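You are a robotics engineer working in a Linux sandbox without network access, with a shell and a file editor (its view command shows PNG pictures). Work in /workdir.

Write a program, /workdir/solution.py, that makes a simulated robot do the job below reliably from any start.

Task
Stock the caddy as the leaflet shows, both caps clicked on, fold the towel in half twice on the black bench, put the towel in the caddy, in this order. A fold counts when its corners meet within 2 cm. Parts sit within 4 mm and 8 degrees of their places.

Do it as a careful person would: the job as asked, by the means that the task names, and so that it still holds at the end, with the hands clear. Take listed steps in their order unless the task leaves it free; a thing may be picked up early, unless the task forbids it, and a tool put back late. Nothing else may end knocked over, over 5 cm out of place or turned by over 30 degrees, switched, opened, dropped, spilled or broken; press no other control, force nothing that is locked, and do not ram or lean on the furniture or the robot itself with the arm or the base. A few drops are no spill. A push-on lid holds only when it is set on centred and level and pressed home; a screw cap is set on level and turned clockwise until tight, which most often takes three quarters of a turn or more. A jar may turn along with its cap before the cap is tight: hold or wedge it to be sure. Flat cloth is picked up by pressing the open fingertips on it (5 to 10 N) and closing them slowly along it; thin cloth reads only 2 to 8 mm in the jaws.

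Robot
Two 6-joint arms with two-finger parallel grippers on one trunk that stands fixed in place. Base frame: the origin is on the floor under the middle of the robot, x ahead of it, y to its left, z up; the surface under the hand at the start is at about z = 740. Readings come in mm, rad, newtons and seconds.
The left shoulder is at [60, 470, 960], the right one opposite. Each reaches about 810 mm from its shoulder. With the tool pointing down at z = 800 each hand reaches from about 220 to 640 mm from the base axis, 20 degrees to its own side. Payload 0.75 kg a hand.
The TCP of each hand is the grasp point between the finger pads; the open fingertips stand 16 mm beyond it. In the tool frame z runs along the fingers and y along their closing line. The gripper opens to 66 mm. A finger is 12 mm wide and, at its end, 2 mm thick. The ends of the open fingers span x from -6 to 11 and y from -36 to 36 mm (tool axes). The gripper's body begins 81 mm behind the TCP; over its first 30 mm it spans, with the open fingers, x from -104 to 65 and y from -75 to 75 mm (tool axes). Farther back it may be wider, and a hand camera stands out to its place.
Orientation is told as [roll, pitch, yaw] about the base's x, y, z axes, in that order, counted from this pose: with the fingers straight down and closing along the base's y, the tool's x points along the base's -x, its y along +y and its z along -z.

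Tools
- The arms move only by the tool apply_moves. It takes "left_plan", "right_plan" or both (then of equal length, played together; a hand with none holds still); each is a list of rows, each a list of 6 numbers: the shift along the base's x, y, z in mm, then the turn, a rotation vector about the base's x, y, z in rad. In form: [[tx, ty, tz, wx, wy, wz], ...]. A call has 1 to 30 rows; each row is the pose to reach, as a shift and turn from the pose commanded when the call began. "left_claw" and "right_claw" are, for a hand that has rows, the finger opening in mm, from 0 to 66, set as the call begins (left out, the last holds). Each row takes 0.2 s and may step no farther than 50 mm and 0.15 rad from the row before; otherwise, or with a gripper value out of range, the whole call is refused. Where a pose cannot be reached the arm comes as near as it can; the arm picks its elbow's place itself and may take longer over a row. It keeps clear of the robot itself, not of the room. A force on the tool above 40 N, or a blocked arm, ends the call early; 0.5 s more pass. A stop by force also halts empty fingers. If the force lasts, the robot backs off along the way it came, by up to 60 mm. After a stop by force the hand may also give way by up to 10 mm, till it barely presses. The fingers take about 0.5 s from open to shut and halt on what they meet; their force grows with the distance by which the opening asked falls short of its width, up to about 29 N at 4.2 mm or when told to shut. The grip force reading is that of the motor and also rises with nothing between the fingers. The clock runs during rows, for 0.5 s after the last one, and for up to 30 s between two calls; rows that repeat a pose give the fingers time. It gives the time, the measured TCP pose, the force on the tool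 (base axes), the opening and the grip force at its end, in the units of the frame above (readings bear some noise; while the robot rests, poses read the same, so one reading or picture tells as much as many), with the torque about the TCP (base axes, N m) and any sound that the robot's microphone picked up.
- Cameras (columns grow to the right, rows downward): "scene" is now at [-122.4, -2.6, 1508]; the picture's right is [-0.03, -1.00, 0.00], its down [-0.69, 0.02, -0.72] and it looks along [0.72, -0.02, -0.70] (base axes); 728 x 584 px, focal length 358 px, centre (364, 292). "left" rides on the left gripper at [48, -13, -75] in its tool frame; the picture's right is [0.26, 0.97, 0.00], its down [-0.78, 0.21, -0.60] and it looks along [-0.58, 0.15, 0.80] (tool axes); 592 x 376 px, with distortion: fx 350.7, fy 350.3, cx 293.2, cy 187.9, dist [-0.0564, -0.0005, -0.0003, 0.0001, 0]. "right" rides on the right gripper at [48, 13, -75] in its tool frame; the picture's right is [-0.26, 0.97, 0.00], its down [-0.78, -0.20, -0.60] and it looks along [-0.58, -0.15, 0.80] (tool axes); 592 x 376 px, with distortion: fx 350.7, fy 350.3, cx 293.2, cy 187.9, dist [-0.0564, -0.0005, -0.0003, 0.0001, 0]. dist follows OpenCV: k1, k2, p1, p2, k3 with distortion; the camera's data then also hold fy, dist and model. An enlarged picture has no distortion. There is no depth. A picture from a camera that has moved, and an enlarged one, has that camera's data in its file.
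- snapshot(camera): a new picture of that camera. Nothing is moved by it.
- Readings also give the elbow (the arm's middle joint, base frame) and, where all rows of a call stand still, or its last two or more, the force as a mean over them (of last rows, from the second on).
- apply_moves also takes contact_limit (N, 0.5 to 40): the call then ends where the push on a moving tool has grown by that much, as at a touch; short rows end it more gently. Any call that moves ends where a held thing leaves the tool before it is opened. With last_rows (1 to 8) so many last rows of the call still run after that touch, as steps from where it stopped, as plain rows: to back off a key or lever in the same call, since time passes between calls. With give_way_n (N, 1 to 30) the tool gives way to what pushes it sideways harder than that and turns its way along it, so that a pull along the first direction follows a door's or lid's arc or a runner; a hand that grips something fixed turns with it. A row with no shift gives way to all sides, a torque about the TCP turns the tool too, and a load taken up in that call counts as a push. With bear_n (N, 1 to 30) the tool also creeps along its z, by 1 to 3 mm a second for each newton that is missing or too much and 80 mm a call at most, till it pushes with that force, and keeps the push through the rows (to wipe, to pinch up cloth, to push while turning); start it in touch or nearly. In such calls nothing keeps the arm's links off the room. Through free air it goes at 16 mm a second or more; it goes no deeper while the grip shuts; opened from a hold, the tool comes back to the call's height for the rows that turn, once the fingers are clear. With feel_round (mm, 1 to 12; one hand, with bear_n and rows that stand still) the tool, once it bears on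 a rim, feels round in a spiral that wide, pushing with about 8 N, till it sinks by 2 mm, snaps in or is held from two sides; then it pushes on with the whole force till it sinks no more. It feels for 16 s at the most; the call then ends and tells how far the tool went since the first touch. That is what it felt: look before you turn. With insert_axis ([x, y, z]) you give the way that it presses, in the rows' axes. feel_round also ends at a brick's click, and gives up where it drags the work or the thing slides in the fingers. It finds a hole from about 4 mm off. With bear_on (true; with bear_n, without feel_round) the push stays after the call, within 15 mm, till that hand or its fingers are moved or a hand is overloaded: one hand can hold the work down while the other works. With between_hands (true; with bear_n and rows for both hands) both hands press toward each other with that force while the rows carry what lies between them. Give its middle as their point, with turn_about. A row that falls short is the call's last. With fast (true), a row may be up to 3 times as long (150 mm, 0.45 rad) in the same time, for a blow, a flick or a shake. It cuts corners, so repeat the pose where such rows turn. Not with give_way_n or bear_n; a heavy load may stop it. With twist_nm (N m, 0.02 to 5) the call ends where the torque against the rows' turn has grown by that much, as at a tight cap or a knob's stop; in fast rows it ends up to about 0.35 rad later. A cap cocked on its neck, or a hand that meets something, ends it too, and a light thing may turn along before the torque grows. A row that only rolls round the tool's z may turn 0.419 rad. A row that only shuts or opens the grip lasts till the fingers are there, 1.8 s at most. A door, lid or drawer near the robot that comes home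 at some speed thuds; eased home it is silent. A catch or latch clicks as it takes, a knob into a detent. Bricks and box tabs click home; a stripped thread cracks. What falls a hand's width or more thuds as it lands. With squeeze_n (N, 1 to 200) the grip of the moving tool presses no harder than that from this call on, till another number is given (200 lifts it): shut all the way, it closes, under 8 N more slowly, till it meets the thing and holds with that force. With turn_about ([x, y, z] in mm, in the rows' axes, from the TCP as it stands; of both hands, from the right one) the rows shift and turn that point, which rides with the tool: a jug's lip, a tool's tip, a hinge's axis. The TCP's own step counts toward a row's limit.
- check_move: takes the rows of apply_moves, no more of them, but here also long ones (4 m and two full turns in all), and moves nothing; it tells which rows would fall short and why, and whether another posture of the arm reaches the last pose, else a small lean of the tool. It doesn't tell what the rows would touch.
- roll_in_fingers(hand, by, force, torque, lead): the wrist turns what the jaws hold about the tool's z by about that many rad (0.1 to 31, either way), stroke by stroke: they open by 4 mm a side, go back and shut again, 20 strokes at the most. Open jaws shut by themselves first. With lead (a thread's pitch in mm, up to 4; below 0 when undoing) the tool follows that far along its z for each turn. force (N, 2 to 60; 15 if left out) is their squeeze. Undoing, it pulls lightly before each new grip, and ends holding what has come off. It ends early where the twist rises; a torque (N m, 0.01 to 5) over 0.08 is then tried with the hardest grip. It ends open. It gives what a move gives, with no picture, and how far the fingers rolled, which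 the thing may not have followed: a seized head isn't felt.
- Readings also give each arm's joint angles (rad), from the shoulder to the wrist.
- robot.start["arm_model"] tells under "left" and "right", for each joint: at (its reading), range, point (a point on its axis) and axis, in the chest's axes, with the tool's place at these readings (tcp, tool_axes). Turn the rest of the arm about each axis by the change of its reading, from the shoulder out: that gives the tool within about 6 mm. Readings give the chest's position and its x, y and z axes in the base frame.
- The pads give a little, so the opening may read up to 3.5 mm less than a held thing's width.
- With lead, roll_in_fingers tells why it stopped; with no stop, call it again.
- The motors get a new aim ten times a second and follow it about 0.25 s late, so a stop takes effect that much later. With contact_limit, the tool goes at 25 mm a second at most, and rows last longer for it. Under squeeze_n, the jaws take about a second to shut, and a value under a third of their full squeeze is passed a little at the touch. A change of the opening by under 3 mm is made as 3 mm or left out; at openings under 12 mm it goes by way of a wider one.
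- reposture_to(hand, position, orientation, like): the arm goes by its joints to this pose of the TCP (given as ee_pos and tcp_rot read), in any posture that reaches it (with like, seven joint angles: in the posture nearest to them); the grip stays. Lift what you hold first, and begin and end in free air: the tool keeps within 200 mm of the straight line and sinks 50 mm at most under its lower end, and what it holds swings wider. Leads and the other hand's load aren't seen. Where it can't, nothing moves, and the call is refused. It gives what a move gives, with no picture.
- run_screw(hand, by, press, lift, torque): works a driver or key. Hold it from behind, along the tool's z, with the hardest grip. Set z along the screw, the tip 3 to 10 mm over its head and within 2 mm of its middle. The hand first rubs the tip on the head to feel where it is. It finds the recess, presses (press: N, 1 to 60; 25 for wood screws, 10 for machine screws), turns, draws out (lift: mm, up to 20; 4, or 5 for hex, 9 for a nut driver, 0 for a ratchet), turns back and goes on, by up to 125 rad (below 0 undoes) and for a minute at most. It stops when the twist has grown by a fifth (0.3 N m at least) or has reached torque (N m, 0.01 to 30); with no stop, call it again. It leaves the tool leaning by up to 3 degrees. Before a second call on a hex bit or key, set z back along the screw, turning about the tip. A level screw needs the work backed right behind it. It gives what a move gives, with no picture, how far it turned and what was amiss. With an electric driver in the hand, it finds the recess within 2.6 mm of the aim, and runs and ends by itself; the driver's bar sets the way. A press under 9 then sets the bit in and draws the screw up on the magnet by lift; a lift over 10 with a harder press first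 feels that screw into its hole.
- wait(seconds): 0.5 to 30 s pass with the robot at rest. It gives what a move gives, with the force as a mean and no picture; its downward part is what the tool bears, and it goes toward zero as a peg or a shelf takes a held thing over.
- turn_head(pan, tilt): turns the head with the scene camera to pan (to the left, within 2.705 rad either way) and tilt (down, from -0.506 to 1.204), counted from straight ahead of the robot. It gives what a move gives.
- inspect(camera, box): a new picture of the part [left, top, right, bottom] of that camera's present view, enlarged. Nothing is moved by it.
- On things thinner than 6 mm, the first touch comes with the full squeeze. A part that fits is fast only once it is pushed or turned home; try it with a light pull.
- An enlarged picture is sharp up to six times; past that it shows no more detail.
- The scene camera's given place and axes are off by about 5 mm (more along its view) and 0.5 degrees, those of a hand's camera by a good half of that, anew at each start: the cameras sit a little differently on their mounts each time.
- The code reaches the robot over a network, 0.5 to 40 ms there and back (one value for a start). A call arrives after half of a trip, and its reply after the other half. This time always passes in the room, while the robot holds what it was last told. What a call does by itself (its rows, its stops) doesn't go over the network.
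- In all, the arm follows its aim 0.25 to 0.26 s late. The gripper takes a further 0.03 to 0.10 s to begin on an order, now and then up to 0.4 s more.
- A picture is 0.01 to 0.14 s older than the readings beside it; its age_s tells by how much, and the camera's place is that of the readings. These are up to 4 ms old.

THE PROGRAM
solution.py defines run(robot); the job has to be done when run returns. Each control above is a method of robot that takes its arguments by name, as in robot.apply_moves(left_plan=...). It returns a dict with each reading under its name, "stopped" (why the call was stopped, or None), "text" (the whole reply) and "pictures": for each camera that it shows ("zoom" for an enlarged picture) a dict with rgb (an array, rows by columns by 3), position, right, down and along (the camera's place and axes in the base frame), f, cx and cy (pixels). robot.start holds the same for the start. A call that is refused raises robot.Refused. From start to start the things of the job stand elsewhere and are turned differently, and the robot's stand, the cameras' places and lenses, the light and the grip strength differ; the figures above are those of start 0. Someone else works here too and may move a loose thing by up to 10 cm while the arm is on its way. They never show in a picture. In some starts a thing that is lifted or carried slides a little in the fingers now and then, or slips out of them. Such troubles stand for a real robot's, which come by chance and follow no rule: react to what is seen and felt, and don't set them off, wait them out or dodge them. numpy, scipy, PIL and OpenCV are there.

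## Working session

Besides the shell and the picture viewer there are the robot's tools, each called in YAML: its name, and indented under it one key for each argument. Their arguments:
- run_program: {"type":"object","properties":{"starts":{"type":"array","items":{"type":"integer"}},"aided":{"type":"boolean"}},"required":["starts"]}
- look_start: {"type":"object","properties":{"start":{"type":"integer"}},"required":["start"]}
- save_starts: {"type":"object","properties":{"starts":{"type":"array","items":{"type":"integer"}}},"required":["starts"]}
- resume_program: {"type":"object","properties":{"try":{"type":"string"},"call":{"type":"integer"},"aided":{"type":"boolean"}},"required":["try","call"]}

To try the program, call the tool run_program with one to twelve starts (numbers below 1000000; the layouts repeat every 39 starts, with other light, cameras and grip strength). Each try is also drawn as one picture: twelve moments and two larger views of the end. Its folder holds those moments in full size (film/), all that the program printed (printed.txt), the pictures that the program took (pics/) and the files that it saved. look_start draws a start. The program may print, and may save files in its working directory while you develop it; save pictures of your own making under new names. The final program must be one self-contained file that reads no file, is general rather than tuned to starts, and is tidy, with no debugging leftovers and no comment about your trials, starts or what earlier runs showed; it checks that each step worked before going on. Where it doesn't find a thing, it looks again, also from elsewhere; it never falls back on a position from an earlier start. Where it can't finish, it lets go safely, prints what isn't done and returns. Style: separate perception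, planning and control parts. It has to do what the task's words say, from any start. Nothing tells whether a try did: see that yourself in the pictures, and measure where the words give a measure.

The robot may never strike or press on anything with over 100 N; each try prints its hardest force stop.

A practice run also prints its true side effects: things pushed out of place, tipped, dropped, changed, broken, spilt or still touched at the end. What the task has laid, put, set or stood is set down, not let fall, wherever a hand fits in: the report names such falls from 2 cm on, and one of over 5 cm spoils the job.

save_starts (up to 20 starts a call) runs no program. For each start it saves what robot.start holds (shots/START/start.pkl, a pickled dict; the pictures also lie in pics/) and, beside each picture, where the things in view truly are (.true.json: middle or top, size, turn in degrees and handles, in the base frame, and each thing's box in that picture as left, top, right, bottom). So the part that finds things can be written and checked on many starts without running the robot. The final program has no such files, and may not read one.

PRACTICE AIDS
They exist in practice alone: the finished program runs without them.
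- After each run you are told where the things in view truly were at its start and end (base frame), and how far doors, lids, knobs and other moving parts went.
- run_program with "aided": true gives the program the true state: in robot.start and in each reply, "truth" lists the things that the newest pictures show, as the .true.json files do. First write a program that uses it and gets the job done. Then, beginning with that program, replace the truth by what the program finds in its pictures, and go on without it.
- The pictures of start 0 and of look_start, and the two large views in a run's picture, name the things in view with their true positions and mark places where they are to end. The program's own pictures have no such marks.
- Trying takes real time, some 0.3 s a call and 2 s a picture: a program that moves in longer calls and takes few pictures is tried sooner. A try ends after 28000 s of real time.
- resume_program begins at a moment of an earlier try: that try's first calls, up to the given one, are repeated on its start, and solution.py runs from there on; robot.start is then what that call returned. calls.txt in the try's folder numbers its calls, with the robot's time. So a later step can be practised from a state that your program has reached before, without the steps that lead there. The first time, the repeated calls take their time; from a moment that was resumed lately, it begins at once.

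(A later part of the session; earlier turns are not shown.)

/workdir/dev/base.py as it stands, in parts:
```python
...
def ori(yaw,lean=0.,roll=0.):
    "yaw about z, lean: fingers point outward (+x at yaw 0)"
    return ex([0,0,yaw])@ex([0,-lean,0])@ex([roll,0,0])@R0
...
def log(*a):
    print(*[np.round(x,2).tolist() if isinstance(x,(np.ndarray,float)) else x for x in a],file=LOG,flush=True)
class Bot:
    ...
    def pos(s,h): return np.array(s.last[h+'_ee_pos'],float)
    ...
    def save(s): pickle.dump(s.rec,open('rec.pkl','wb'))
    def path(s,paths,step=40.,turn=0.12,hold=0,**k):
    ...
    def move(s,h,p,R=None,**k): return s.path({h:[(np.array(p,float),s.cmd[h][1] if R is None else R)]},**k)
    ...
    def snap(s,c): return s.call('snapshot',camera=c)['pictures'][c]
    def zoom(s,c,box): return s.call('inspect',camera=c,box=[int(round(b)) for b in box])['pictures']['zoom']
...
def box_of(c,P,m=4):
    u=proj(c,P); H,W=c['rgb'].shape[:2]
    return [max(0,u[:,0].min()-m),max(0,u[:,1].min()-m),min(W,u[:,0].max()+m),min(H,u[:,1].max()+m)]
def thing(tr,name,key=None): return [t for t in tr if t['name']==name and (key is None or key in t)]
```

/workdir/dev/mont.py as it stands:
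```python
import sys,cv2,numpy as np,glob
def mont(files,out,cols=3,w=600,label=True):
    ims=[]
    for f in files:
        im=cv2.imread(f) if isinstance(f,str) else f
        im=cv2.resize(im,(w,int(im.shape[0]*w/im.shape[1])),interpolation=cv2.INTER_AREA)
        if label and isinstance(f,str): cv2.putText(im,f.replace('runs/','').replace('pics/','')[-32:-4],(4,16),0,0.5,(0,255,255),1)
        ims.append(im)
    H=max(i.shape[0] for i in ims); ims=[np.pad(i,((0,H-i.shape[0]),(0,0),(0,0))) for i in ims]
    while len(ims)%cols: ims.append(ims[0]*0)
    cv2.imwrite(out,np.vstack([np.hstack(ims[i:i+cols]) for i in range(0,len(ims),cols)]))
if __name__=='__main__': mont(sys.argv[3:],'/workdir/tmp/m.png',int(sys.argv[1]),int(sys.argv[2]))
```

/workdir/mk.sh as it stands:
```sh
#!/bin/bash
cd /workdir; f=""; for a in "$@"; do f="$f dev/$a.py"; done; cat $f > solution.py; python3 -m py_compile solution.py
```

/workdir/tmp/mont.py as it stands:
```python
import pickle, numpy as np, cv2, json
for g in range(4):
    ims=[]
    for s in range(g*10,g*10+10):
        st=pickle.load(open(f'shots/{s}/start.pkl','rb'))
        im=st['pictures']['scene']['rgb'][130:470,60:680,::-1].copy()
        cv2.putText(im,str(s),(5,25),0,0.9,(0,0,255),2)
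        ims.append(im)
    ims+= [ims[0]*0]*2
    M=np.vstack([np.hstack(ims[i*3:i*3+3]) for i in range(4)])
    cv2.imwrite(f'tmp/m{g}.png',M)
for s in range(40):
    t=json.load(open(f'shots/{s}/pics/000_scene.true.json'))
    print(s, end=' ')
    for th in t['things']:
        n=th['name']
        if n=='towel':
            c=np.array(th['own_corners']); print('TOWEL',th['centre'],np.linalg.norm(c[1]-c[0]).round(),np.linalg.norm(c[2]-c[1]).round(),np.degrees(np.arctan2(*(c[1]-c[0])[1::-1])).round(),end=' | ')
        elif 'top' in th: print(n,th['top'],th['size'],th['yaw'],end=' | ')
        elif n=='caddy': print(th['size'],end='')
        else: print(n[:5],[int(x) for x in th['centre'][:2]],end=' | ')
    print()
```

```bash
cd /workdir; head -32 runs/006_start0/log.txt | cut -d' ' -f1,5-; python3 dev/mont.py 4 480 $(ls runs/006_start0/pics/*right.png | tail -n +2 | sed -n '1,12p;15p;17,18p')
```

```text
1 cmd [300.0, -470.0, 1020.0] err [2.3, 1.6, 6.4] [0.69, -0.17, 0.17] F [5.7, 0.6, 2.7] op 66.0 0.1 []
1 cmd [300.0, 560.0, 1020.0] err [3.1, 1.7, 3.4] [0.29, 0.29, 0.23] F [5.9, 3.6, 2.1] op 66.0 0.0 []
4 cmd [420.0, -375.0, 980.0] err [-6.6, -2.0, 3.9] [0.51, 0.52, 0.4] F [-6.6, -2.0, -1.7] op 66.0 0.0 []
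5 cmd [426.6, -373.0, 976.1] err [-4.7, -2.6, 3.1] [0.74, 0.29, 0.29] F [-6.7, -1.5, -0.8] op 66.0 0.0 []
6 cmd [424.7, -372.4, 976.9] err [-2.9, -2.0, 2.6] [0.69, 0.29, 0.17] F [-6.1, -3.7, -2.5] op 66.0 0.0 []
8 cmd [470.0, -375.0, 930.0] err [-7.1, 0.2, 1.2] [0.4, 0.52, -0.17] F [-7.6, -1.8, -0.8] op 66.0 0.0 []
9 cmd [477.1, -375.2, 928.8] err [-5.7, 1.1, 1.7] [0.63, 0.29, 0.12] F [-8.0, -0.5, -0.3] op 66.0 0.0 []
10 cmd [475.7, -376.1, 928.3] err [-3.9, 1.4, 1.9] [0.63, 0.29, 0.4] F [-6.3, -1.7, -0.9] op 66.0 0.1 []
12 cmd [520.0, -375.0, 900.0] err [-6.1, 0.0, 0.9] [0.52, 0.52, 0.11] F [-9.8, -1.7, -0.5] op 66.0 0.1 []
13 cmd [526.1, -375.0, 899.1] err [-6.8, 0.0, 0.0] [0.8, 0.52, 0.29] F [-9.0, -0.8, 0.5] op 66.0 0.0 []
14 cmd [526.8, -375.0, 900.0] err [-4.7, -0.2, 0.6] [0.92, 0.29, 0.29] F [-9.7, -1.1, -0.6] op 66.0 0.0 []
16 cmd [560.0, -375.0, 880.0] err [-5.9, 2.3, -1.5] [0.17, 0.29, -0.0] F [-9.8, -2.1, -0.9] op 66.0 0.0 []
17 cmd [565.9, -377.3, 881.5] err [-4.4, 2.9, -1.2] [0.46, 0.69, 0.11] F [-11.7, -1.4, -0.2] op 66.0 0.0 []
18 cmd [564.4, -377.9, 881.2] err [-1.6, 2.2, -4.0] [0.63, 0.52, 0.34] F [7.0, 1.4, -0.3] op 66.0 0.0 []
20 cmd [590.0, -375.0, 880.0] err [-7.2, 2.2, -3.6] [0.8, 1.03, 0.3] F [-11.6, -1.4, -0.2] op 66.0 0.0 []
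21 cmd [597.2, -377.2, 883.6] err [-5.3, 1.9, -3.2] [0.68, 0.75, 0.58] F [-12.1, -2.3, -0.3] op 66.0 0.1 []
22 cmd [595.3, -376.9, 883.2] err [-2.9, 1.6, -2.8] [0.51, 0.34, 0.79] F [-2.2, -0.6, 0.5] op 66.0 0.0 []
24 cmd [590.0, -375.0, 900.0] err [-2.1, -0.9, -10.5] [0.27, 1.43, 0.32] F [10.5, 1.8, -2.4] op 66.0 0.1 []
25 cmd [592.1, -374.1, 910.5] err [-3.5, -3.1, -14.0] [0.43, 1.66, 0.1] F [6.0, -0.1, -3.0] op 66.0 0.1 []
26 cmd [593.5, -371.9, 914.0] err [-5.2, -3.3, -14.7] [0.53, 1.61, 0.14] F [3.4, 0.7, -3.2] op 66.0 0.0 []
28 cmd [590.0, -305.0, 860.0] err [-6.7, -2.8, -4.6] [0.59, 0.88, -0.02] F [-8.8, -3.2, 0.6] op 66.0 0.0 []
29 cmd [596.7, -302.2, 864.6] err [-6.5, -3.2, -4.4] [0.63, 0.71, 0.5] F [-9.4, -3.4, 1.3] op 66.0 0.1 []
30 cmd [596.5, -301.8, 864.4] err [-4.7, -3.5, -4.1] [0.57, 0.46, 0.4] F [-8.5, -3.9, 0.7] op 66.0 0.1 []
32 cmd [590.0, -445.0, 890.0] err [-1.1, 1.0, -12.6] [0.65, 1.03, 0.0] F [10.7, 1.2, -2.6] op 66.0 0.0 []
33 cmd [591.1, -446.0, 902.6] err [-2.6, -0.1, -13.0] [0.75, 1.38, 0.33] F [6.9, -0.1, -2.5] op 66.0 0.1 []
34 cmd [592.6, -444.9, 903.0] err [-4.0, -1.9, -13.3] [0.59, 1.72, 0.61] F [2.1, -0.8, -3.3] op 66.0 0.0 []
36 cmd [520.0, -315.0, 900.0] err [-7.6, -3.0, -5.1] [-0.3, 0.31, 0.59] F [-6.5, -1.9, -1.8] op 66.0 0.1 []
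37 cmd [527.6, -312.0, 905.1] err [-6.1, -1.6, -1.9] [-0.17, 0.19, 0.55] F [-6.9, -2.5, -0.1] op 66.0 0.2 []
38 cmd [526.1, -313.4, 901.9] err [-3.0, 0.2, 1.6] [0.12, -0.43, 0.32] F [0.0, 0.7, 1.9] op 66.0 0.1 []
40 cmd [520.0, -405.0, 900.0] err [-1.3, 2.1, -6.8] [0.7, 1.23, -0.12] F [9.5, 2.0, -1.0] op 66.0 0.0 []
41 cmd [521.3, -407.1, 906.8] err [-1.7, 2.9, -6.6] [1.09, 1.58, 0.22] F [6.8, 1.9, -2.2] op 66.0 0.1 []
42 cmd [521.7, -407.9, 906.6] err [-1.2, 2.4, -5.9] [1.15, 1.47, 0.56] F [9.7, 1.0, -0.1] op 66.0 0.1 []
```

View /workdir/tmp/m.png

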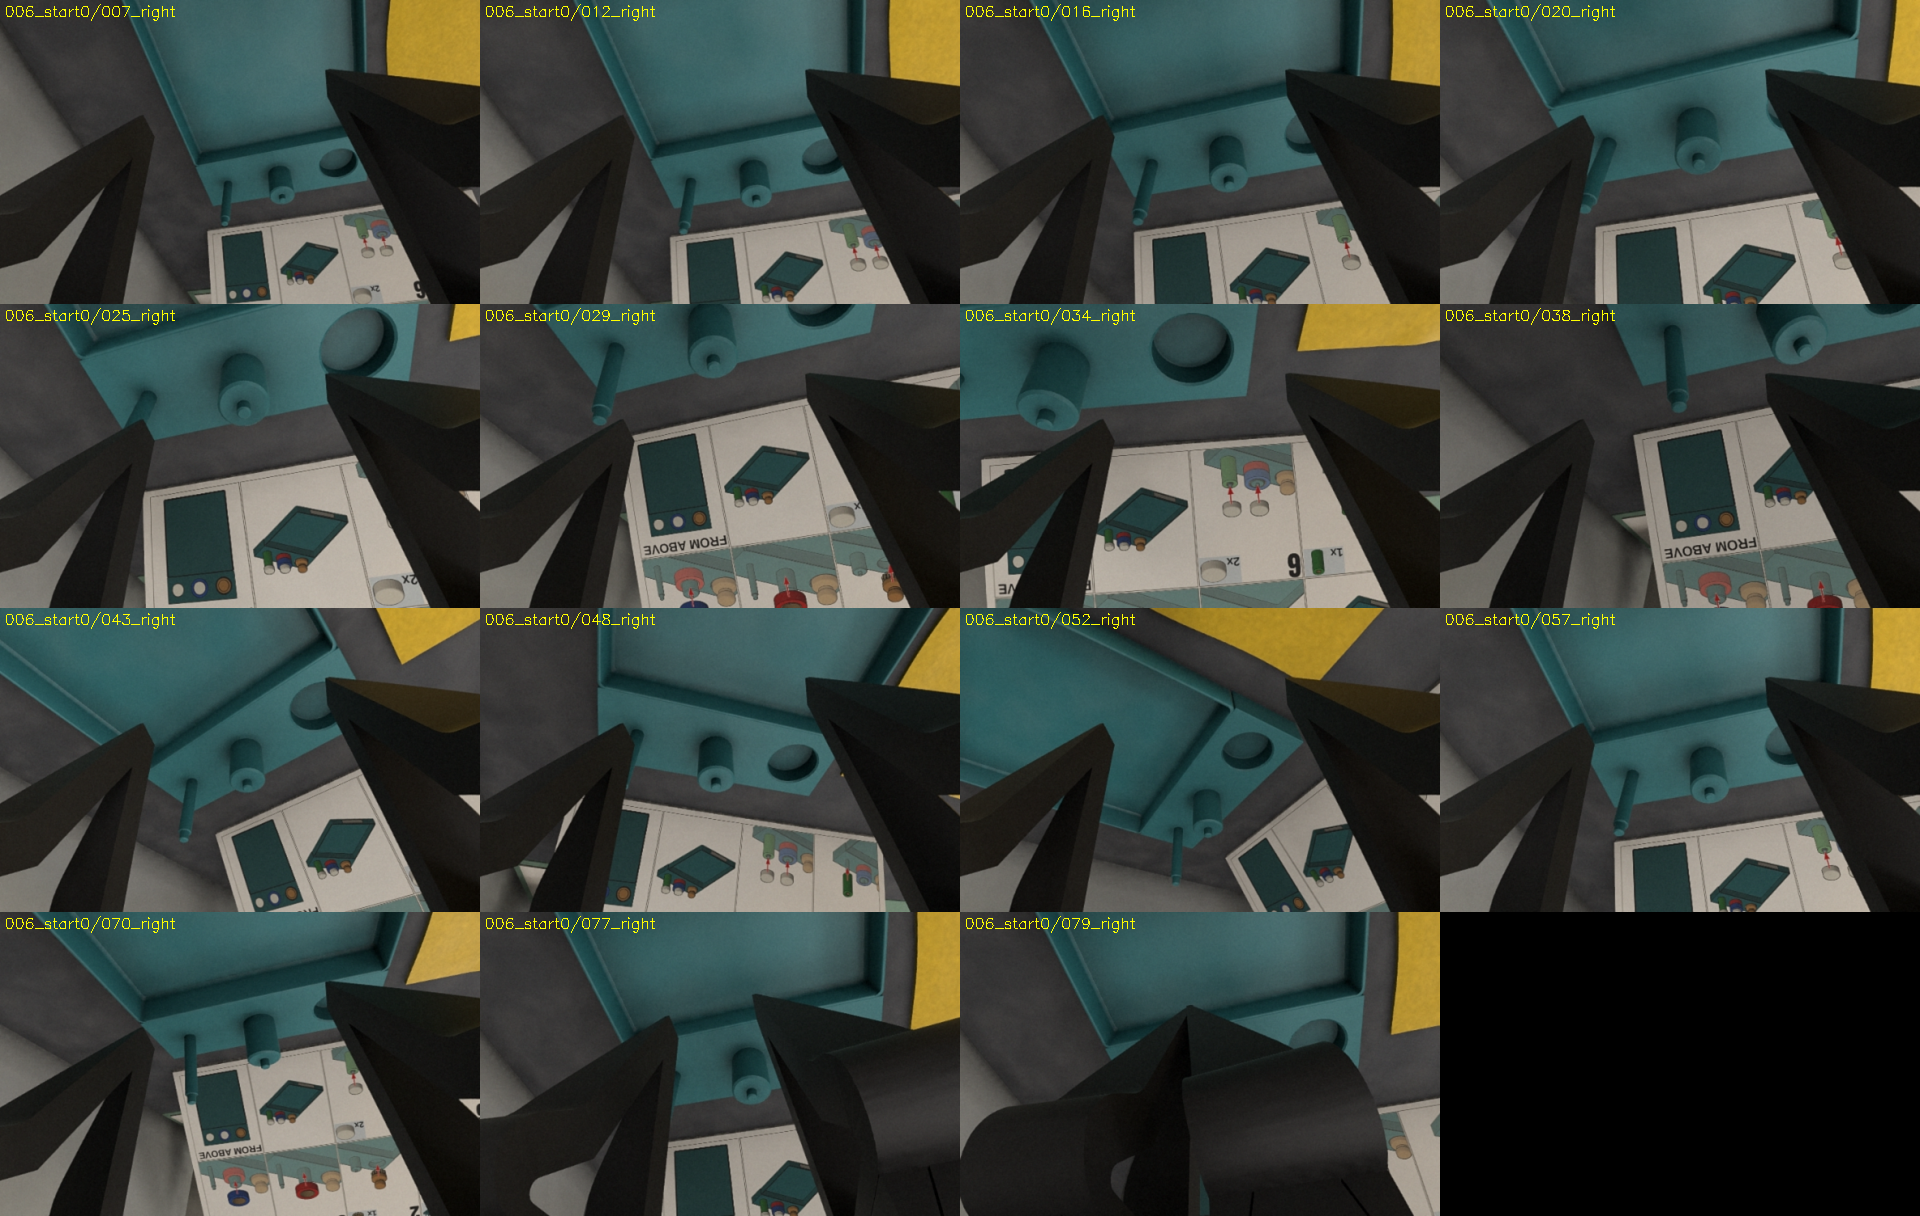

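```bash
cd /workdir; cat > dev/vis.py <<'E'
import numpy as np, cv2, json, pickle, glob
from scipy.spatial.transform import Rotation as Rot
def ex(w): return Rot.from_rotvec(w).as_matrix()
def rv(R): return Rot.from_matrix(R).as_rotvec()
def load(f):
    d=json.load(open(f[:-4]+'.json')); d['rgb']=cv2.imread(f)[:,:,::-1].copy(); return d
class View:
    def __init__(s,pic):
        s.rgb=pic['rgb']; s.p=np.array(pic['position'],float)
        A=np.array([pic['right'],pic['down'],pic['along']],float).T
        u,_,v=np.linalg.svd(A); s.R=u@v
        s.f=np.array([pic['f'],pic.get('fy',pic['f'])]); s.c=np.array([pic['cx'],pic['cy']])
        s.k=np.array(pic.get('dist',[0,0,0,0,0]),float)
        s.img=cv2.GaussianBlur(np.sqrt(s.rgb.astype(np.float32)+4),(0,0),0.8)
        s.H,s.W=s.rgb.shape[:2]
    def px(s,Q):
        x=Q[...,:2]/np.maximum(Q[...,2:],1); r2=np.minimum((x*x).sum(-1,keepdims=True),2.5)
        return x*(1+s.k[0]*r2+s.k[1]*r2*r2)*s.f+s.c
    def sample(s,u,img=None):
        u=(u-0.5).astype(np.float32)
        return cv2.remap(s.img if img is None else img,u[...,0].reshape(len(u),-1),u[...,1].reshape(len(u),-1),cv2.INTER_LINEAR,borderMode=cv2.BORDER_REPLICATE).reshape(u.shape[:-1]+(-1,))
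def line(a,b,n):
    a=np.array(a,float);b=np.array(b,float); t=(np.arange(n)[:,None]+.5)/n
    return np.hstack([a+(b-a)*t,np.tile((b-a)/np.linalg.norm(b-a),(n,1))])
def arc(c,r,z,a0,a1,n):
    a=a0+(a1-a0)*(np.arange(n)+.5)/n
    return np.stack([c[0]+r*np.cos(a),c[1]+r*np.sin(a),z+0*a,-np.sin(a),np.cos(a),0*a],1)
def sides(c,r,z0,z1,eye,n):
    d=eye[:2]-c; a=np.arctan2(d[1],d[0]); w=np.arccos(min(r/np.linalg.norm(d),1))
    return np.vstack([line([c[0]+r*np.cos(b),c[1]+r*np.sin(b),z0],[c[0]+r*np.cos(b),c[1]+r*np.sin(b),z1],n) for b in (a-w,a+w)]),a,w
def hid_cyl(P,eye,c,r,z0,z1):
    d=eye-P; o=P[:,:2]-c; a=(d[:,:2]**2).sum(1)+1e-9; b=(o*d[:,:2]).sum(1); q=b*b-a*((o*o).sum(1)-r*r)
    sq=np.sqrt(np.maximum(q,0)); t0=(-b-sq)/a; t1=(-b+sq)/a
    s0=(z0-P[:,2])/d[:,2]; s1=(z1-P[:,2])/d[:,2]
    return (q>0)&(np.maximum(np.maximum(t0,np.minimum(s0,s1)),0)<np.minimum(np.minimum(t1,np.maximum(s0,s1)),1))
def search(v,M,R,t,L,mask=None):
    Q=M[:,:3]@R.T+t; u=v.px(Q); T=v.px(Q+0.05*M[:,3:6]@R.T)-u; T/=np.linalg.norm(T,axis=1,keepdims=True)+1e-12
    N=np.stack([-T[:,1],T[:,0]],1); s=np.arange(-L-1,L+1.01,0.5)
    g=u[:,None,None]+s[None,:,None,None]*N[:,None,None]+np.array([-2,-1,0,1,2])[None,None,:,None]*T[:,None,None]
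    I=v.sample(g).mean(2); G=np.linalg.norm(I[:,2:]-I[:,:-2],axis=2); s=s[1:-1]
    pk=(G[:,1:-1]>=G[:,2:])&(G[:,1:-1]>G[:,:-2]); sc=np.where(pk,np.minimum(G[:,1:-1],0.6)*np.exp(-.5*(s[1:-1]/L)**2*2),0)
    j=sc.argmax(1)+1; i=np.arange(len(u)); a,b,c=G[i,j-1],G[i,j],G[i,j+1]
    off=s[j]+0.5*0.5*(a-c)/np.minimum(a-2*b+c,-1e-9)
    e=u+np.clip(off,-L,L)[:,None]*N
    ok=(sc.max(1)>0)&(b>0.08)&(u[:,0]>3)&(u[:,1]>3)&(u[:,0]<v.W-3)&(u[:,1]<v.H-3)&(Q[:,2]>20)
    if mask is not None: ok&=(v.sample(e[:,None],mask)[:,0,0]==0)&(v.sample(u[:,None],mask)[:,0,0]==0)
    return e,N,ok,b
def draw(v,M,R,t,im=None,col=(0,0,255),sc=2):
    if im is None: im=cv2.resize(np.clip(v.rgb[:,:,::-1]*1.4,0,255).astype(np.uint8),None,fx=sc,fy=sc,interpolation=cv2.INTER_CUBIC)
    for u in v.px(M[:,:3]@R.T+t):
        if abs(u).max()<3000: cv2.circle(im,(int((u[0]*sc-.5)*16),int((u[1]*sc-.5)*16)),16,col,-1,cv2.LINE_AA,4)
    return im
E
cat > dev/cad.py <<'E'
from vis import *
D0=dict(x0=122.,x1=200.5,w=105.,h=30.,px=161.,wy=68.,wr=24.,wz=15.,ty=0.,tr=15.,th=70.,sr=4.,sh=78.,ny=-68.,nr=6.,nh=92.,nsh=100.,rim=30.,tw=108.,xn=-124.5,wx=161.,nx=161.,tr2=15.,nr2=6.,iw=104.)
def model(D,eye):
    d=type('D',(),D); L=[]
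    L.append(line([d.x1,-d.w,d.h],[d.x1,d.w,d.h],40))
    for s in(-1,1):
        L.append(line([d.x0,s*d.w,d.h],[d.x1,s*d.w,d.h],14))
        L.append(line([d.xn+8,s*d.tw,d.rim],[d.x0-8,s*d.tw,d.rim],30))
    L.append(line([d.x0,-d.w+8,d.h],[d.x0,d.w-8,d.h],30))
    L.append(line([d.xn,-d.tw+8,d.rim],[d.xn,d.tw-8,d.rim],20))
    L.append(arc([d.wx,d.wy],d.wr,d.h,0,2*np.pi,40))
    for c,r,r2,h,sh in(([d.px,d.ty],d.tr,d.tr2,d.th,d.sh),([d.nx,d.ny],d.nr,d.nr2,d.nh,d.nsh)):
        c=np.array(c); S,a,w=sides(c,r,d.h+4,h-3,eye,10); L.append(S)
        L.append(arc(c,r,d.h,a-w*.8,a+w*.8,int(r)))
        L.append(arc(c,r2,h,0,2*np.pi,30) if r>10 else arc(c,r2,h,a-w,a+w,6))
        L.append(arc(c,d.sr,sh,0,2*np.pi,10))
    M=np.vstack(L); P=M[:,:3]
    hid=np.zeros(len(M),bool)
    for c,r,z0,z1 in(([d.px,d.ty],d.tr-.6,d.h+.5,d.th-1.5),([d.nx,d.ny],d.nr-.6,d.h+.5,d.nh-1),([d.px,d.ty],d.sr-.6,d.th,d.sh-.5)):
        hid|=hid_cyl(P,eye,np.array(c),r,z0,z1)
    return M,~hid
E
cat > tmp/t.py <<'E'
import sys; sys.path.insert(0,'dev')
from cad import *; from mont import mont
ims=[]
for f in ['runs/006_start0/pics/003_zoom.png','runs/006_start0/pics/016_right.png','runs/006_start0/pics/025_right.png','runs/006_start0/pics/048_right.png']:
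    v=View(load(f)); o=np.array([460,-375,740.]); R=v.R.T; t=R@(o-v.p)
    M,ok=model(D0,v.p-o); ims.append(draw(v,M[ok],R,t))
mont(ims,'tmp/m.png',2,800)
E
python3 tmp/t.py
```

```text
(no output)
```

View /workdir/tmp/m.png

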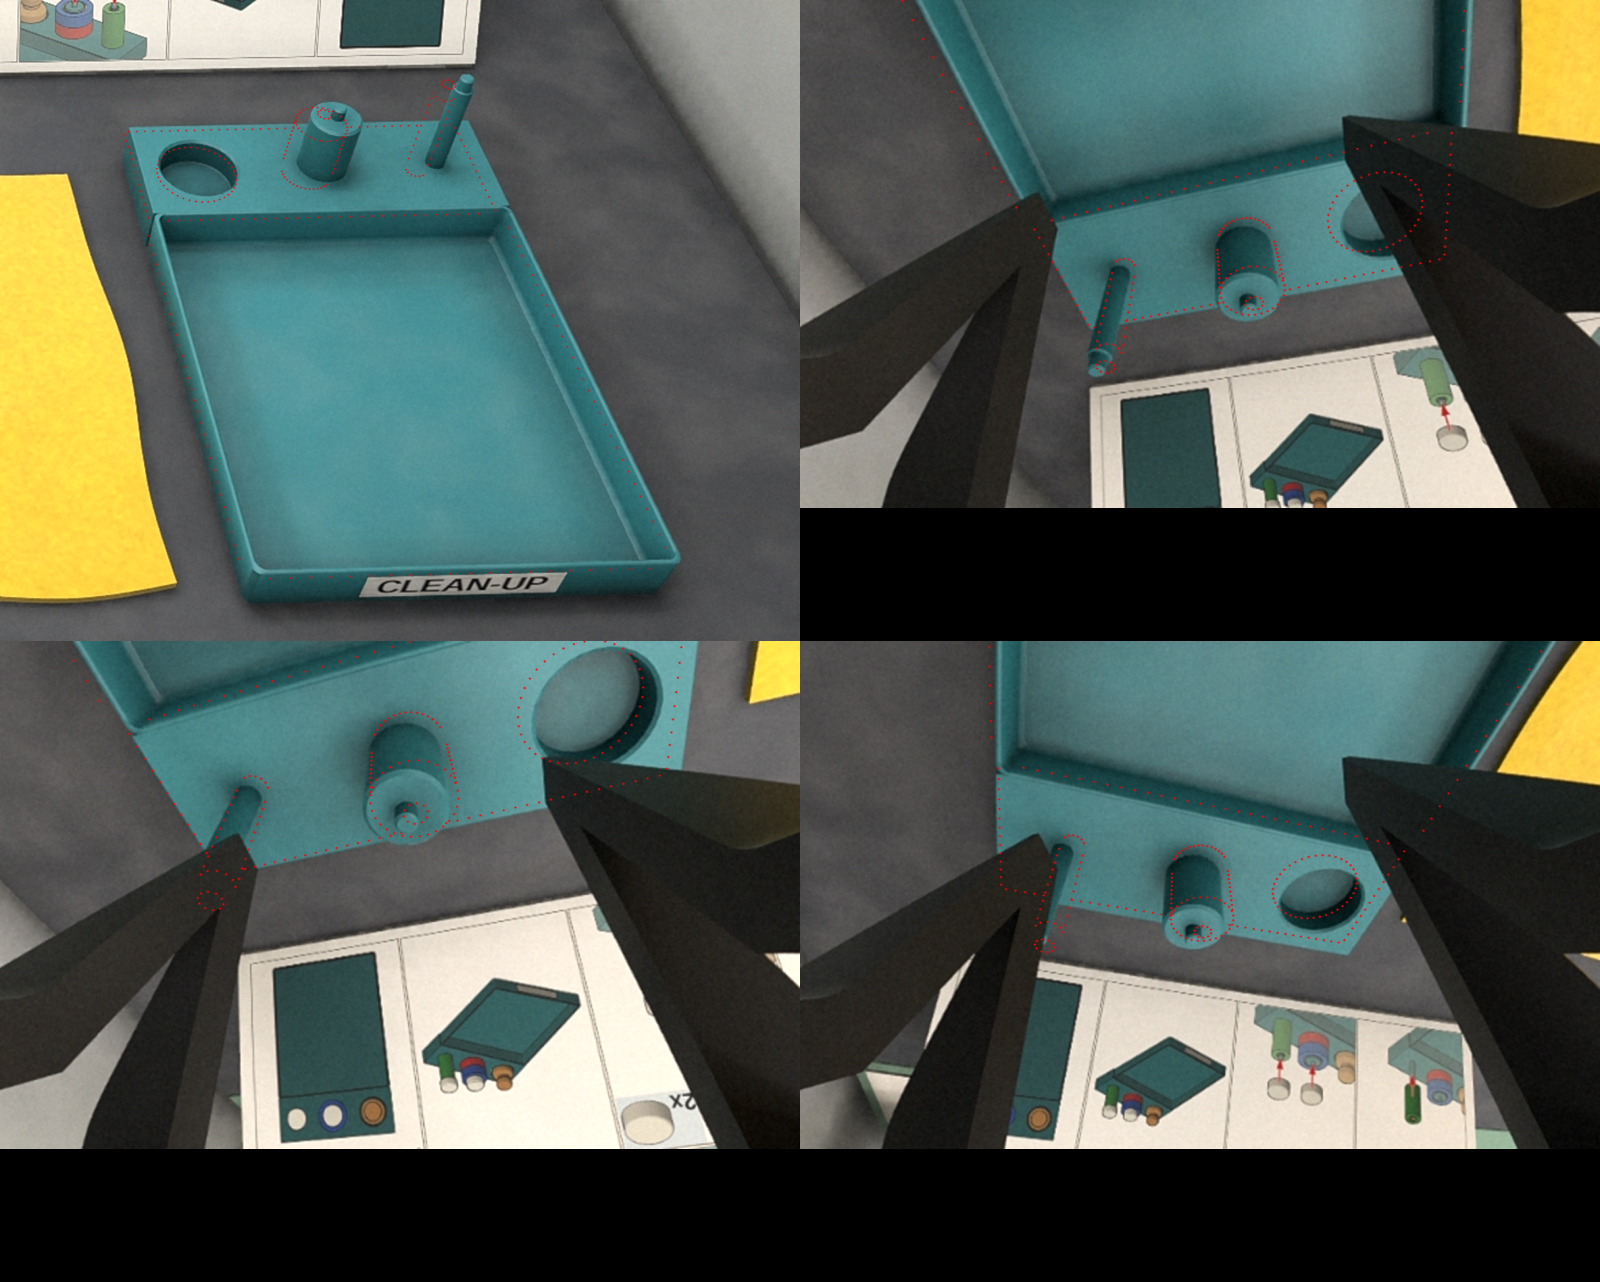

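```bash
cd /workdir; cat > tmp/ba.py <<'E'
import sys; sys.path.insert(0,'dev')
from cad import *; from mont import mont
from scipy.optimize import least_squares
from scipy.sparse import lil_matrix
np.set_printoptions(precision=2,suppress=True,linewidth=200)
D=dict(D0); D.update(w=108,tw=105,wy=70,ny=-72,ty=-2,wr=23,nr=5,nr2=5,tr=14.5,tr2=14,sr=3.5,px=162,wx=162,nx=162)
V=[]
for run in ['runs/006_start0','runs/006_start1']:
    tr=json.load(open(run+'/truth2.json')); o=np.array([t for t in tr if t['name']=='caddy' and 'top' in t][0]['top'],float); o[2]=740
    fs=sorted(glob.glob(run+'/pics/*right.png'))[1:17]
    mx=np.percentile([cv2.imread(f).max(2) for f in fs],90,axis=0)
    mask=cv2.dilate(cv2.morphologyEx((mx<52).astype(np.uint8),cv2.MORPH_OPEN,np.ones((3,3))),np.ones((9,9)))
    cv2.imwrite('tmp/mask.png',mask*255)
    for f in fs+[run+'/pics/003_zoom.png']:
        v=View(load(f)); V.append(dict(v=v,o=o,R=v.R.T.copy(),t=v.R.T@(o-v.p),mask=mask if 'right' in f else None,f=f))
for run in glob.glob('runs/005_*'):
    tr=json.load(open(run+'/truth2.json')); o=np.array([t for t in tr if t['name']=='caddy' and 'top' in t][0]['top'],float); o[2]=740
    for f in ['004_zoom.png','005_zoom.png']:
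        v=View(load(run+'/pics/'+f)); V.append(dict(v=v,o=o,R=v.R.T.copy(),t=v.R.T@(o-v.p),mask=None,f=run+f))
def fitpose(w,D,Ls):
    v=w['v']
    for L in Ls:
        R,t=w['R'],w['t']; M,vis=model(D,-R.T@t); e,N,ok,b=search(v,M,R,t,L,w['mask']); ok&=vis
        c=R@np.array([150,0,30.])+t
        def f(x):
            Q=(M[ok,:3]@R.T+t-c)@ex(x[:3]).T+c+x[3:]
            return np.r_[((v.px(Q)-e[ok])*N[ok]).sum(1),x[:3]*L*2,x[3:]*L*.02]
        x=least_squares(f,np.zeros(6),loss='cauchy',f_scale=L/4,x_scale=[.01]*3+[1]*3).x
        w['R']=ex(x[:3])@R; w['t']=ex(x[:3])@(t-c)+c+x[3:]
    w['res']=f(x)[:-6]
for w in V: fitpose(w,D,[20,20,14,10,8,6,4])
keys=[k for k in D if k not in('x1','w','wz','iw','h')]
for it,L in enumerate([6,4,3,3,2.5]):
    for w in V:
        R,t=w['R'],w['t']; w['eye']=-R.T@t; M,vis=model(D,w['eye']); e,N,ok,b=search(w['v'],M,R,t,L,w['mask']); w.update(e=e,N=N,ok=ok&vis)
    n=len(keys); H=np.zeros((n+6*len(V),)*2); g=np.zeros(len(H))
    for i,w in enumerate(V):
        def f(dx,x):
            DD=dict(D); 
            for k,d in zip(keys,dx): DD[k]=D[k]+d
            M,_=model(DD,w['eye'])
            if len(M)!=len(w['ok']): return f(-dx,x)*-1+2*r0
            Q=(M[w['ok'],:3]@ex(x[:3]).T+x[3:])@w['R'].T+w['t']
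            return ((w['v'].px(Q)-w['e'][w['ok']])*w['N'][w['ok']]).sum(1)
        r0=f(np.zeros(n),np.zeros(6)); J=[]
        for k in range(n+6):
            x=np.zeros(n+6); x[k]=1e-4; J.append((f(x[:n],x[n:])-r0)/1e-4)
        J=np.array(J).T; W=1/(1+(r0/(L/5))**2); idx=np.r_[0:n,n+6*i:n+6*i+6]
        H[np.ix_(idx,idx)]+=J.T@(J*W[:,None]); g[idx]+=J.T@(r0*W); w['res']=r0
    x=-np.linalg.solve(H+1e-3*np.eye(len(H)),g)
    for k,d in zip(keys,x): D[k]+=d
    for i,w in enumerate(V):
        y=x[n+6*i:n+6*i+6]; w['t']=w['t']+w['R']@y[3:]; w['R']=w['R']@ex(y[:3]); fitpose(w,D,[6,3,2.5])
print({k:round(float(x),2) for k,x in D.items()})
for w in V[:34]:
    v=w['v']; Rc=w['R'].T; pc=w['o']-Rc@w['t']; dR=Rc@v.R.T
    tcpc=np.array([[-0.26,0.97,0],[-.78,-.2,-.6],[-.58,-.15,.8]])@np.array([-48,-13,75.])
    print(w['f'][9:],len(w['res']),np.median(abs(w['res'])).round(2),'rot',np.degrees(rv(dR)),'cam',pc-v.p,'tcp',pc+Rc@tcpc-v.p-v.R@tcpc)
ims=[draw(w['v'],(lambda a:a[0][a[1]])(model(D,-w['R'].T@w['t'])),w['R'],w['t']) for w in [V[4],V[9],V[17+3],V[-1]]]
mont(ims,'tmp/m.png',2,950)
E
python3 tmp/ba.py
```

```text
{'x0': 122.13, 'x1': 200.5, 'w': 108.0, 'h': 30.0, 'px': 162.22, 'wy': 72.09, 'wr': 23.54, 'wz': 15.0, 'ty': -4.04, 'tr': 14.96, 'th': 69.75, 'sr': 3.57, 'sh': 77.66, 'ny': -74.61, 'nr': 5.68, 'nh': 91.4, 'nsh': 99.3, 'rim': 30.76, 'tw': 105.88, 'xn': -126.99, 'wx': 161.1, 'nx': 162.4, 'tr2': 14.52, 'nr2': 5.27, 'iw': 104.0}
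start0/pics/007_right.png 254 0.18 rot [-1.61  0.65 -0.23] cam [-0.66  3.04  0.01] tcp [-1.57  0.74 -0.14]
start0/pics/012_right.png 229 0.15 rot [-1.58  0.7  -0.08] cam [-0.28  3.23  0.74] tcp [-1.22  1.1   0.53]
start0/pics/016_right.png 203 0.26 rot [-1.21  0.46  0.14] cam [-1.49  2.02  0.3 ] tcp [-2.06  0.56  0.2 ]
start0/pics/020_right.png 180 0.22 rot [-1.49  0.21  0.11] cam [-2.1   3.22 -0.08] tcp [-2.35  1.37  0.09]
start0/pics/025_right.png 177 0.34 rot [-1.57  0.17 -0.21] cam [-1.87  3.94 -0.41] tcp [-2.13  1.83 -0.2 ]
start0/pics/029_right.png 167 0.23 rot [-0.95  0.92  0.35] cam [0.23 1.48 0.27] tcp [-0.57  1.   -0.65]
start0/pics/034_right.png 157 0.29 rot [-1.22  1.02  0.27] cam [0.8  2.73 0.52] tcp [-0.17  1.92 -0.78]
start0/pics/038_right.png 147 0.27 rot [-0.49  1.15  0.74] cam [ 0.58  0.54 -0.09] tcp [-0.36  0.97 -1.38]
start0/pics/043_right.png 224 0.2 rot [-1.29  0.47  0.22] cam [-0.47  1.2   0.33] tcp [-0.9  -0.18  0.71]
start0/pics/048_right.png 210 0.16 rot [-0.93  1.3   0.47] cam [0.16 0.39 2.33] tcp [-1.56 -0.32  0.86]
start0/pics/052_right.png 268 0.19 rot [-1.37  0.28  0.16] cam [-0.4   0.66  1.43] tcp [-0.61 -0.93  2.45]
start0/pics/057_right.png 205 0.21 rot [-1.32  0.59  0.06] cam [-0.98  2.42  0.43] tcp [-1.74  0.74  0.25]
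start0/pics/061_right.png 240 0.23 rot [-1.68  0.37 -0.19] cam [-2.13  3.88  1.68] tcp [-2.73  1.29  1.93]
start0/pics/066_right.png 205 0.22 rot [-1.28  0.57  0.07] cam [-1.09  2.24  0.46] tcp [-1.82  0.63  0.29]
start0/pics/070_right.png 210 0.27 rot [-1.23  0.71 -0.11] cam [ 1.13  3.11 -0.84] tcp [ 0.58  2.04 -1.51]
start0/pics/075_right.png 200 0.23 rot [-1.21  0.63  0.08] cam [-1.26  2.18  0.63] tcp [-2.07  0.66  0.39]
start0/pics/003_zoom.png 323 0.25 rot [0.34 0.13 0.4 ] cam [-7.1  -1.96  5.86] tcp [-7.22 -1.13  5.7 ]
start1/pics/007_right.png 268 0.19 rot [0.98 1.06 1.99] cam [-0.15 -4.93 -0.82] tcp [-1.15 -1.99 -1.9 ]
start1/pics/011_right.png 239 0.18 rot [1.09 1.53 1.65] cam [ 1.35 -3.17  2.06] tcp [-0.32 -0.37  0.57]
start1/pics/016_right.png 208 0.2 rot [1.14 1.37 1.82] cam [ 1.19 -3.07  1.54] tcp [-0.26 -0.06  0.19]
start1/pics/020_right.png 186 0.3 rot [1.06 1.23 1.61] cam [ 0.7  -1.03  0.69] tcp [-0.59  1.69 -0.54]
start1/pics/025_right.png 176 0.33 rot [0.38 0.34 1.19] cam [-0.73  0.53 -1.57] tcp [-0.89  2.14 -1.97]
start1/pics/029_right.png 167 0.29 rot [0.37 1.18 1.55] cam [ 1.56 -2.76 -0.64] tcp [ 0.76 -0.49 -2.17]
start1/pics/034_right.png 153 0.29 rot [0.02 1.18 1.46] cam [ 2.71 -1.95 -0.95] tcp [ 1.52 -0.11 -2.42]
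start1/pics/038_right.png 149 0.26 rot [0.47 0.19 1.56] cam [-1.18 -1.05 -2.6 ] tcp [-1.04  1.32 -2.93]
start1/pics/043_right.png 223 0.25 rot [0.74 1.56 1.74] cam [ 1.78 -3.81  2.59] tcp [ 0.83 -1.53  0.95]
start1/pics/047_right.png 214 0.22 rot [1.15 0.87 1.92] cam [-0.18 -2.49 -1.84] tcp [-1.79  0.73 -2.32]
start1/pics/052_right.png 266 0.18 rot [0.1  0.8  1.64] cam [ 0.36 -3.14  0.05] tcp [ 0.76 -2.18 -0.45]
start1/pics/056_right.png 207 0.22 rot [1.2  1.39 1.88] cam [ 0.63 -3.55  1.26] tcp [-0.83 -0.41 -0.13]
start1/pics/061_right.png 247 0.22 rot [1.83 1.46 1.71] cam [ 1.36 -3.47  3.06] tcp [-0.51 -0.04  2.13]
start1/pics/065_right.png 209 0.2 rot [1.07 1.37 1.84] cam [ 1.12 -3.3   1.45] tcp [-0.3  -0.36  0.1 ]
start1/pics/070_right.png 217 0.29 rot [-0.85  0.75  0.46] cam [ 2.79 -0.96 -1.7 ] tcp [ 2.34 -0.96 -2.54]
start1/pics/074_right.png 207 0.2 rot [1.32 1.4  1.94] cam [ 0.87 -3.07  1.32] tcp [-0.59  0.26 -0.1 ]
start1/pics/003_zoom.png 323 0.27 rot [ 0.09 -0.38  0.56] cam [-6.93 -1.33  3.64] tcp [-6.52 -0.58  4.08]
```

View /workdir/tmp/m.png

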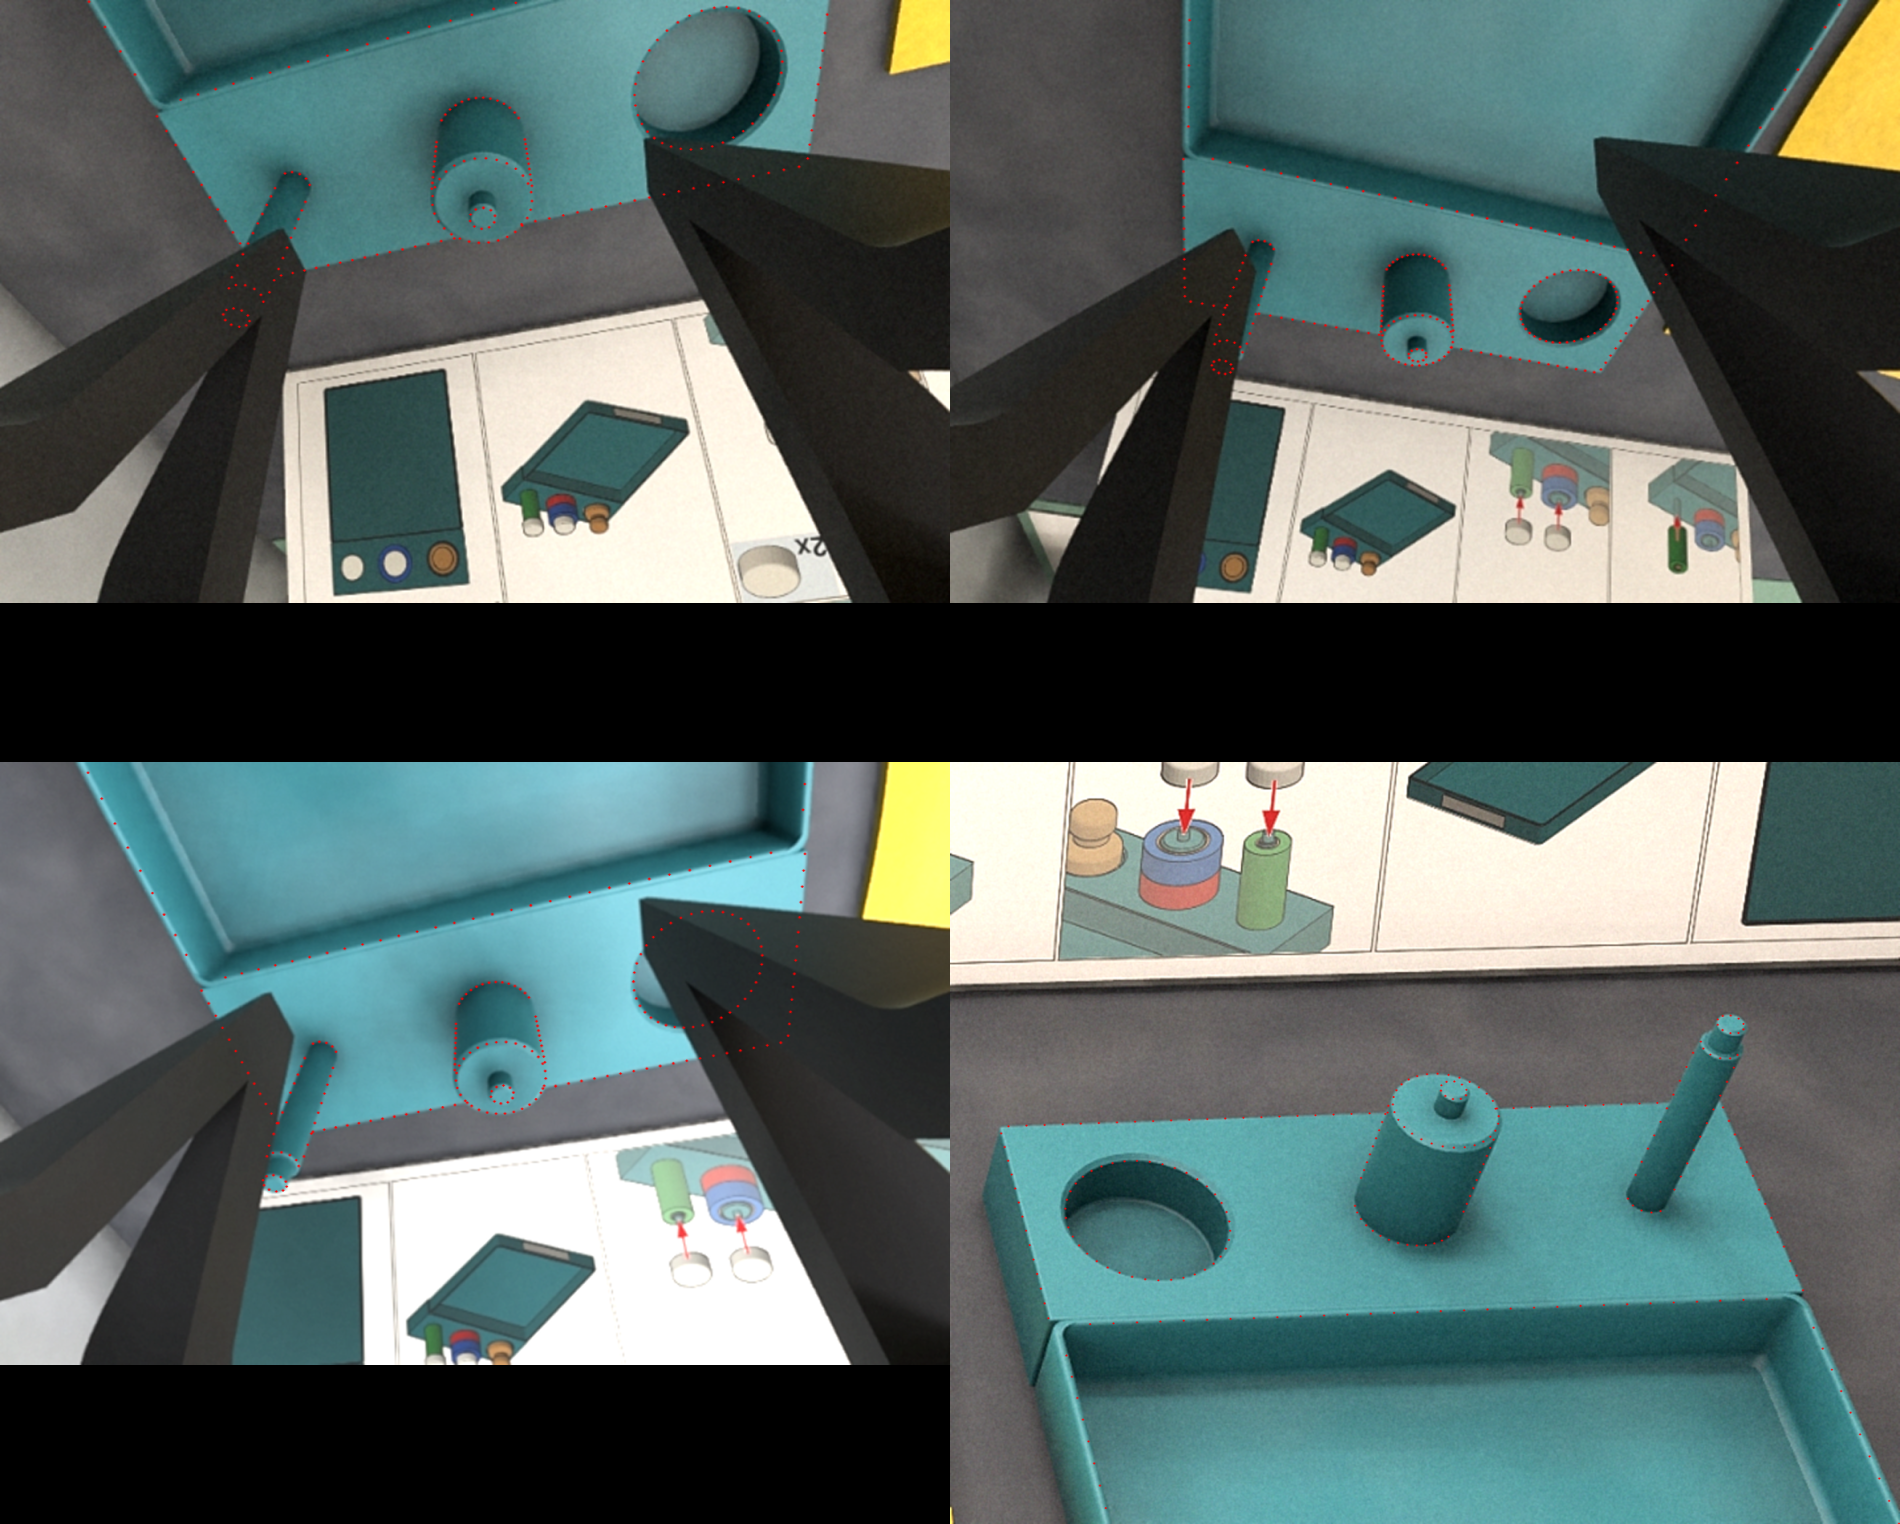

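```bash
cd /workdir
cat > dev/e3.py <<'E'
def towel(b): 
    b.snap('scene'); t=thing(b.truth,'towel')[0]; log('TOWEL',t); return np.array(t['own_corners'])
def run(robot):
    b=Bot(robot)
    b.path({'right':[(np.array([350,-300,950.]),ori(0))],'left':[(np.array([350,300,950.]),ori(0))]})
    C=towel(b); c=robot.start['pictures']['scene']
    full=box_of(c,[[200,280,740],[200,-280,740],[620,280,860],[620,-280,860]])
    far={'right':C[2],'left':C[3]}; near={'right':C[1],'left':C[0]}; sg={'left':1,'right':-1}
    G={h:far[h]+[-12,-sg[h]*28,0] for h in sg}
    b.path({h:[(G[h]+[0,0,45],ori(0))] for h in sg},left_claw=36,right_claw=36)
    b.path({h:[(b.cmd[h][0]+G[h]+[0,0,30]-b.pos(h)+[0,0,0],ori(0))] for h in sg})
    for h in sg:
        b.move(h,b.cmd[h][0],hold=8,bear_n=7)
        b.cmd[h][0]=b.pos(h)
        b.snap(h)
        b.move(h,b.cmd[h][0],hold=8,bear_n=7,**{h+'_claw':0})
        b.cmd[h][0]=b.pos(h)
        b.snap(h)
    b.zoom('scene',full)
    P={h:b.pos(h) for h in sg}
    b.path({h:[(P[h]+[-10,0,40],ori(0))] for h in sg},step=15)
    b.zoom('scene',full); b.snap('left'); b.snap('right')
    E={h:near[h]+[12,-sg[h]*28,0] for h in sg}
    def arc(h,t): 
        p=P[h]+(E[h]+[0,0,30]-P[h])*(1-np.cos(t*np.pi))/2; return p+[0,0,100*np.sin(t*np.pi)]
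    b.path({h:[(arc(h,t),ori(0,0.5*t)) for t in np.linspace(.2,.6,5)] for h in sg},step=20)
    b.zoom('scene',full); towel(b)
    b.path({h:[(arc(h,t),ori(0,0.5*t)) for t in np.linspace(.7,1,4)] for h in sg},step=20)
    b.zoom('scene',full); towel(b); b.snap('left'); b.snap('right')
    b.path({h:[b.cmd[h]] for h in sg},hold=3,left_claw=30,right_claw=30)
    b.path({h:[(b.cmd[h][0]+[-30,sg[h]*20,60],b.cmd[h][1]),(np.array([330,sg[h]*420,950]),ori(0))] for h in sg})
    b.zoom('scene',full); towel(b)
    b.save()
E
./mk.sh base e3
```

```text
(no output)
```

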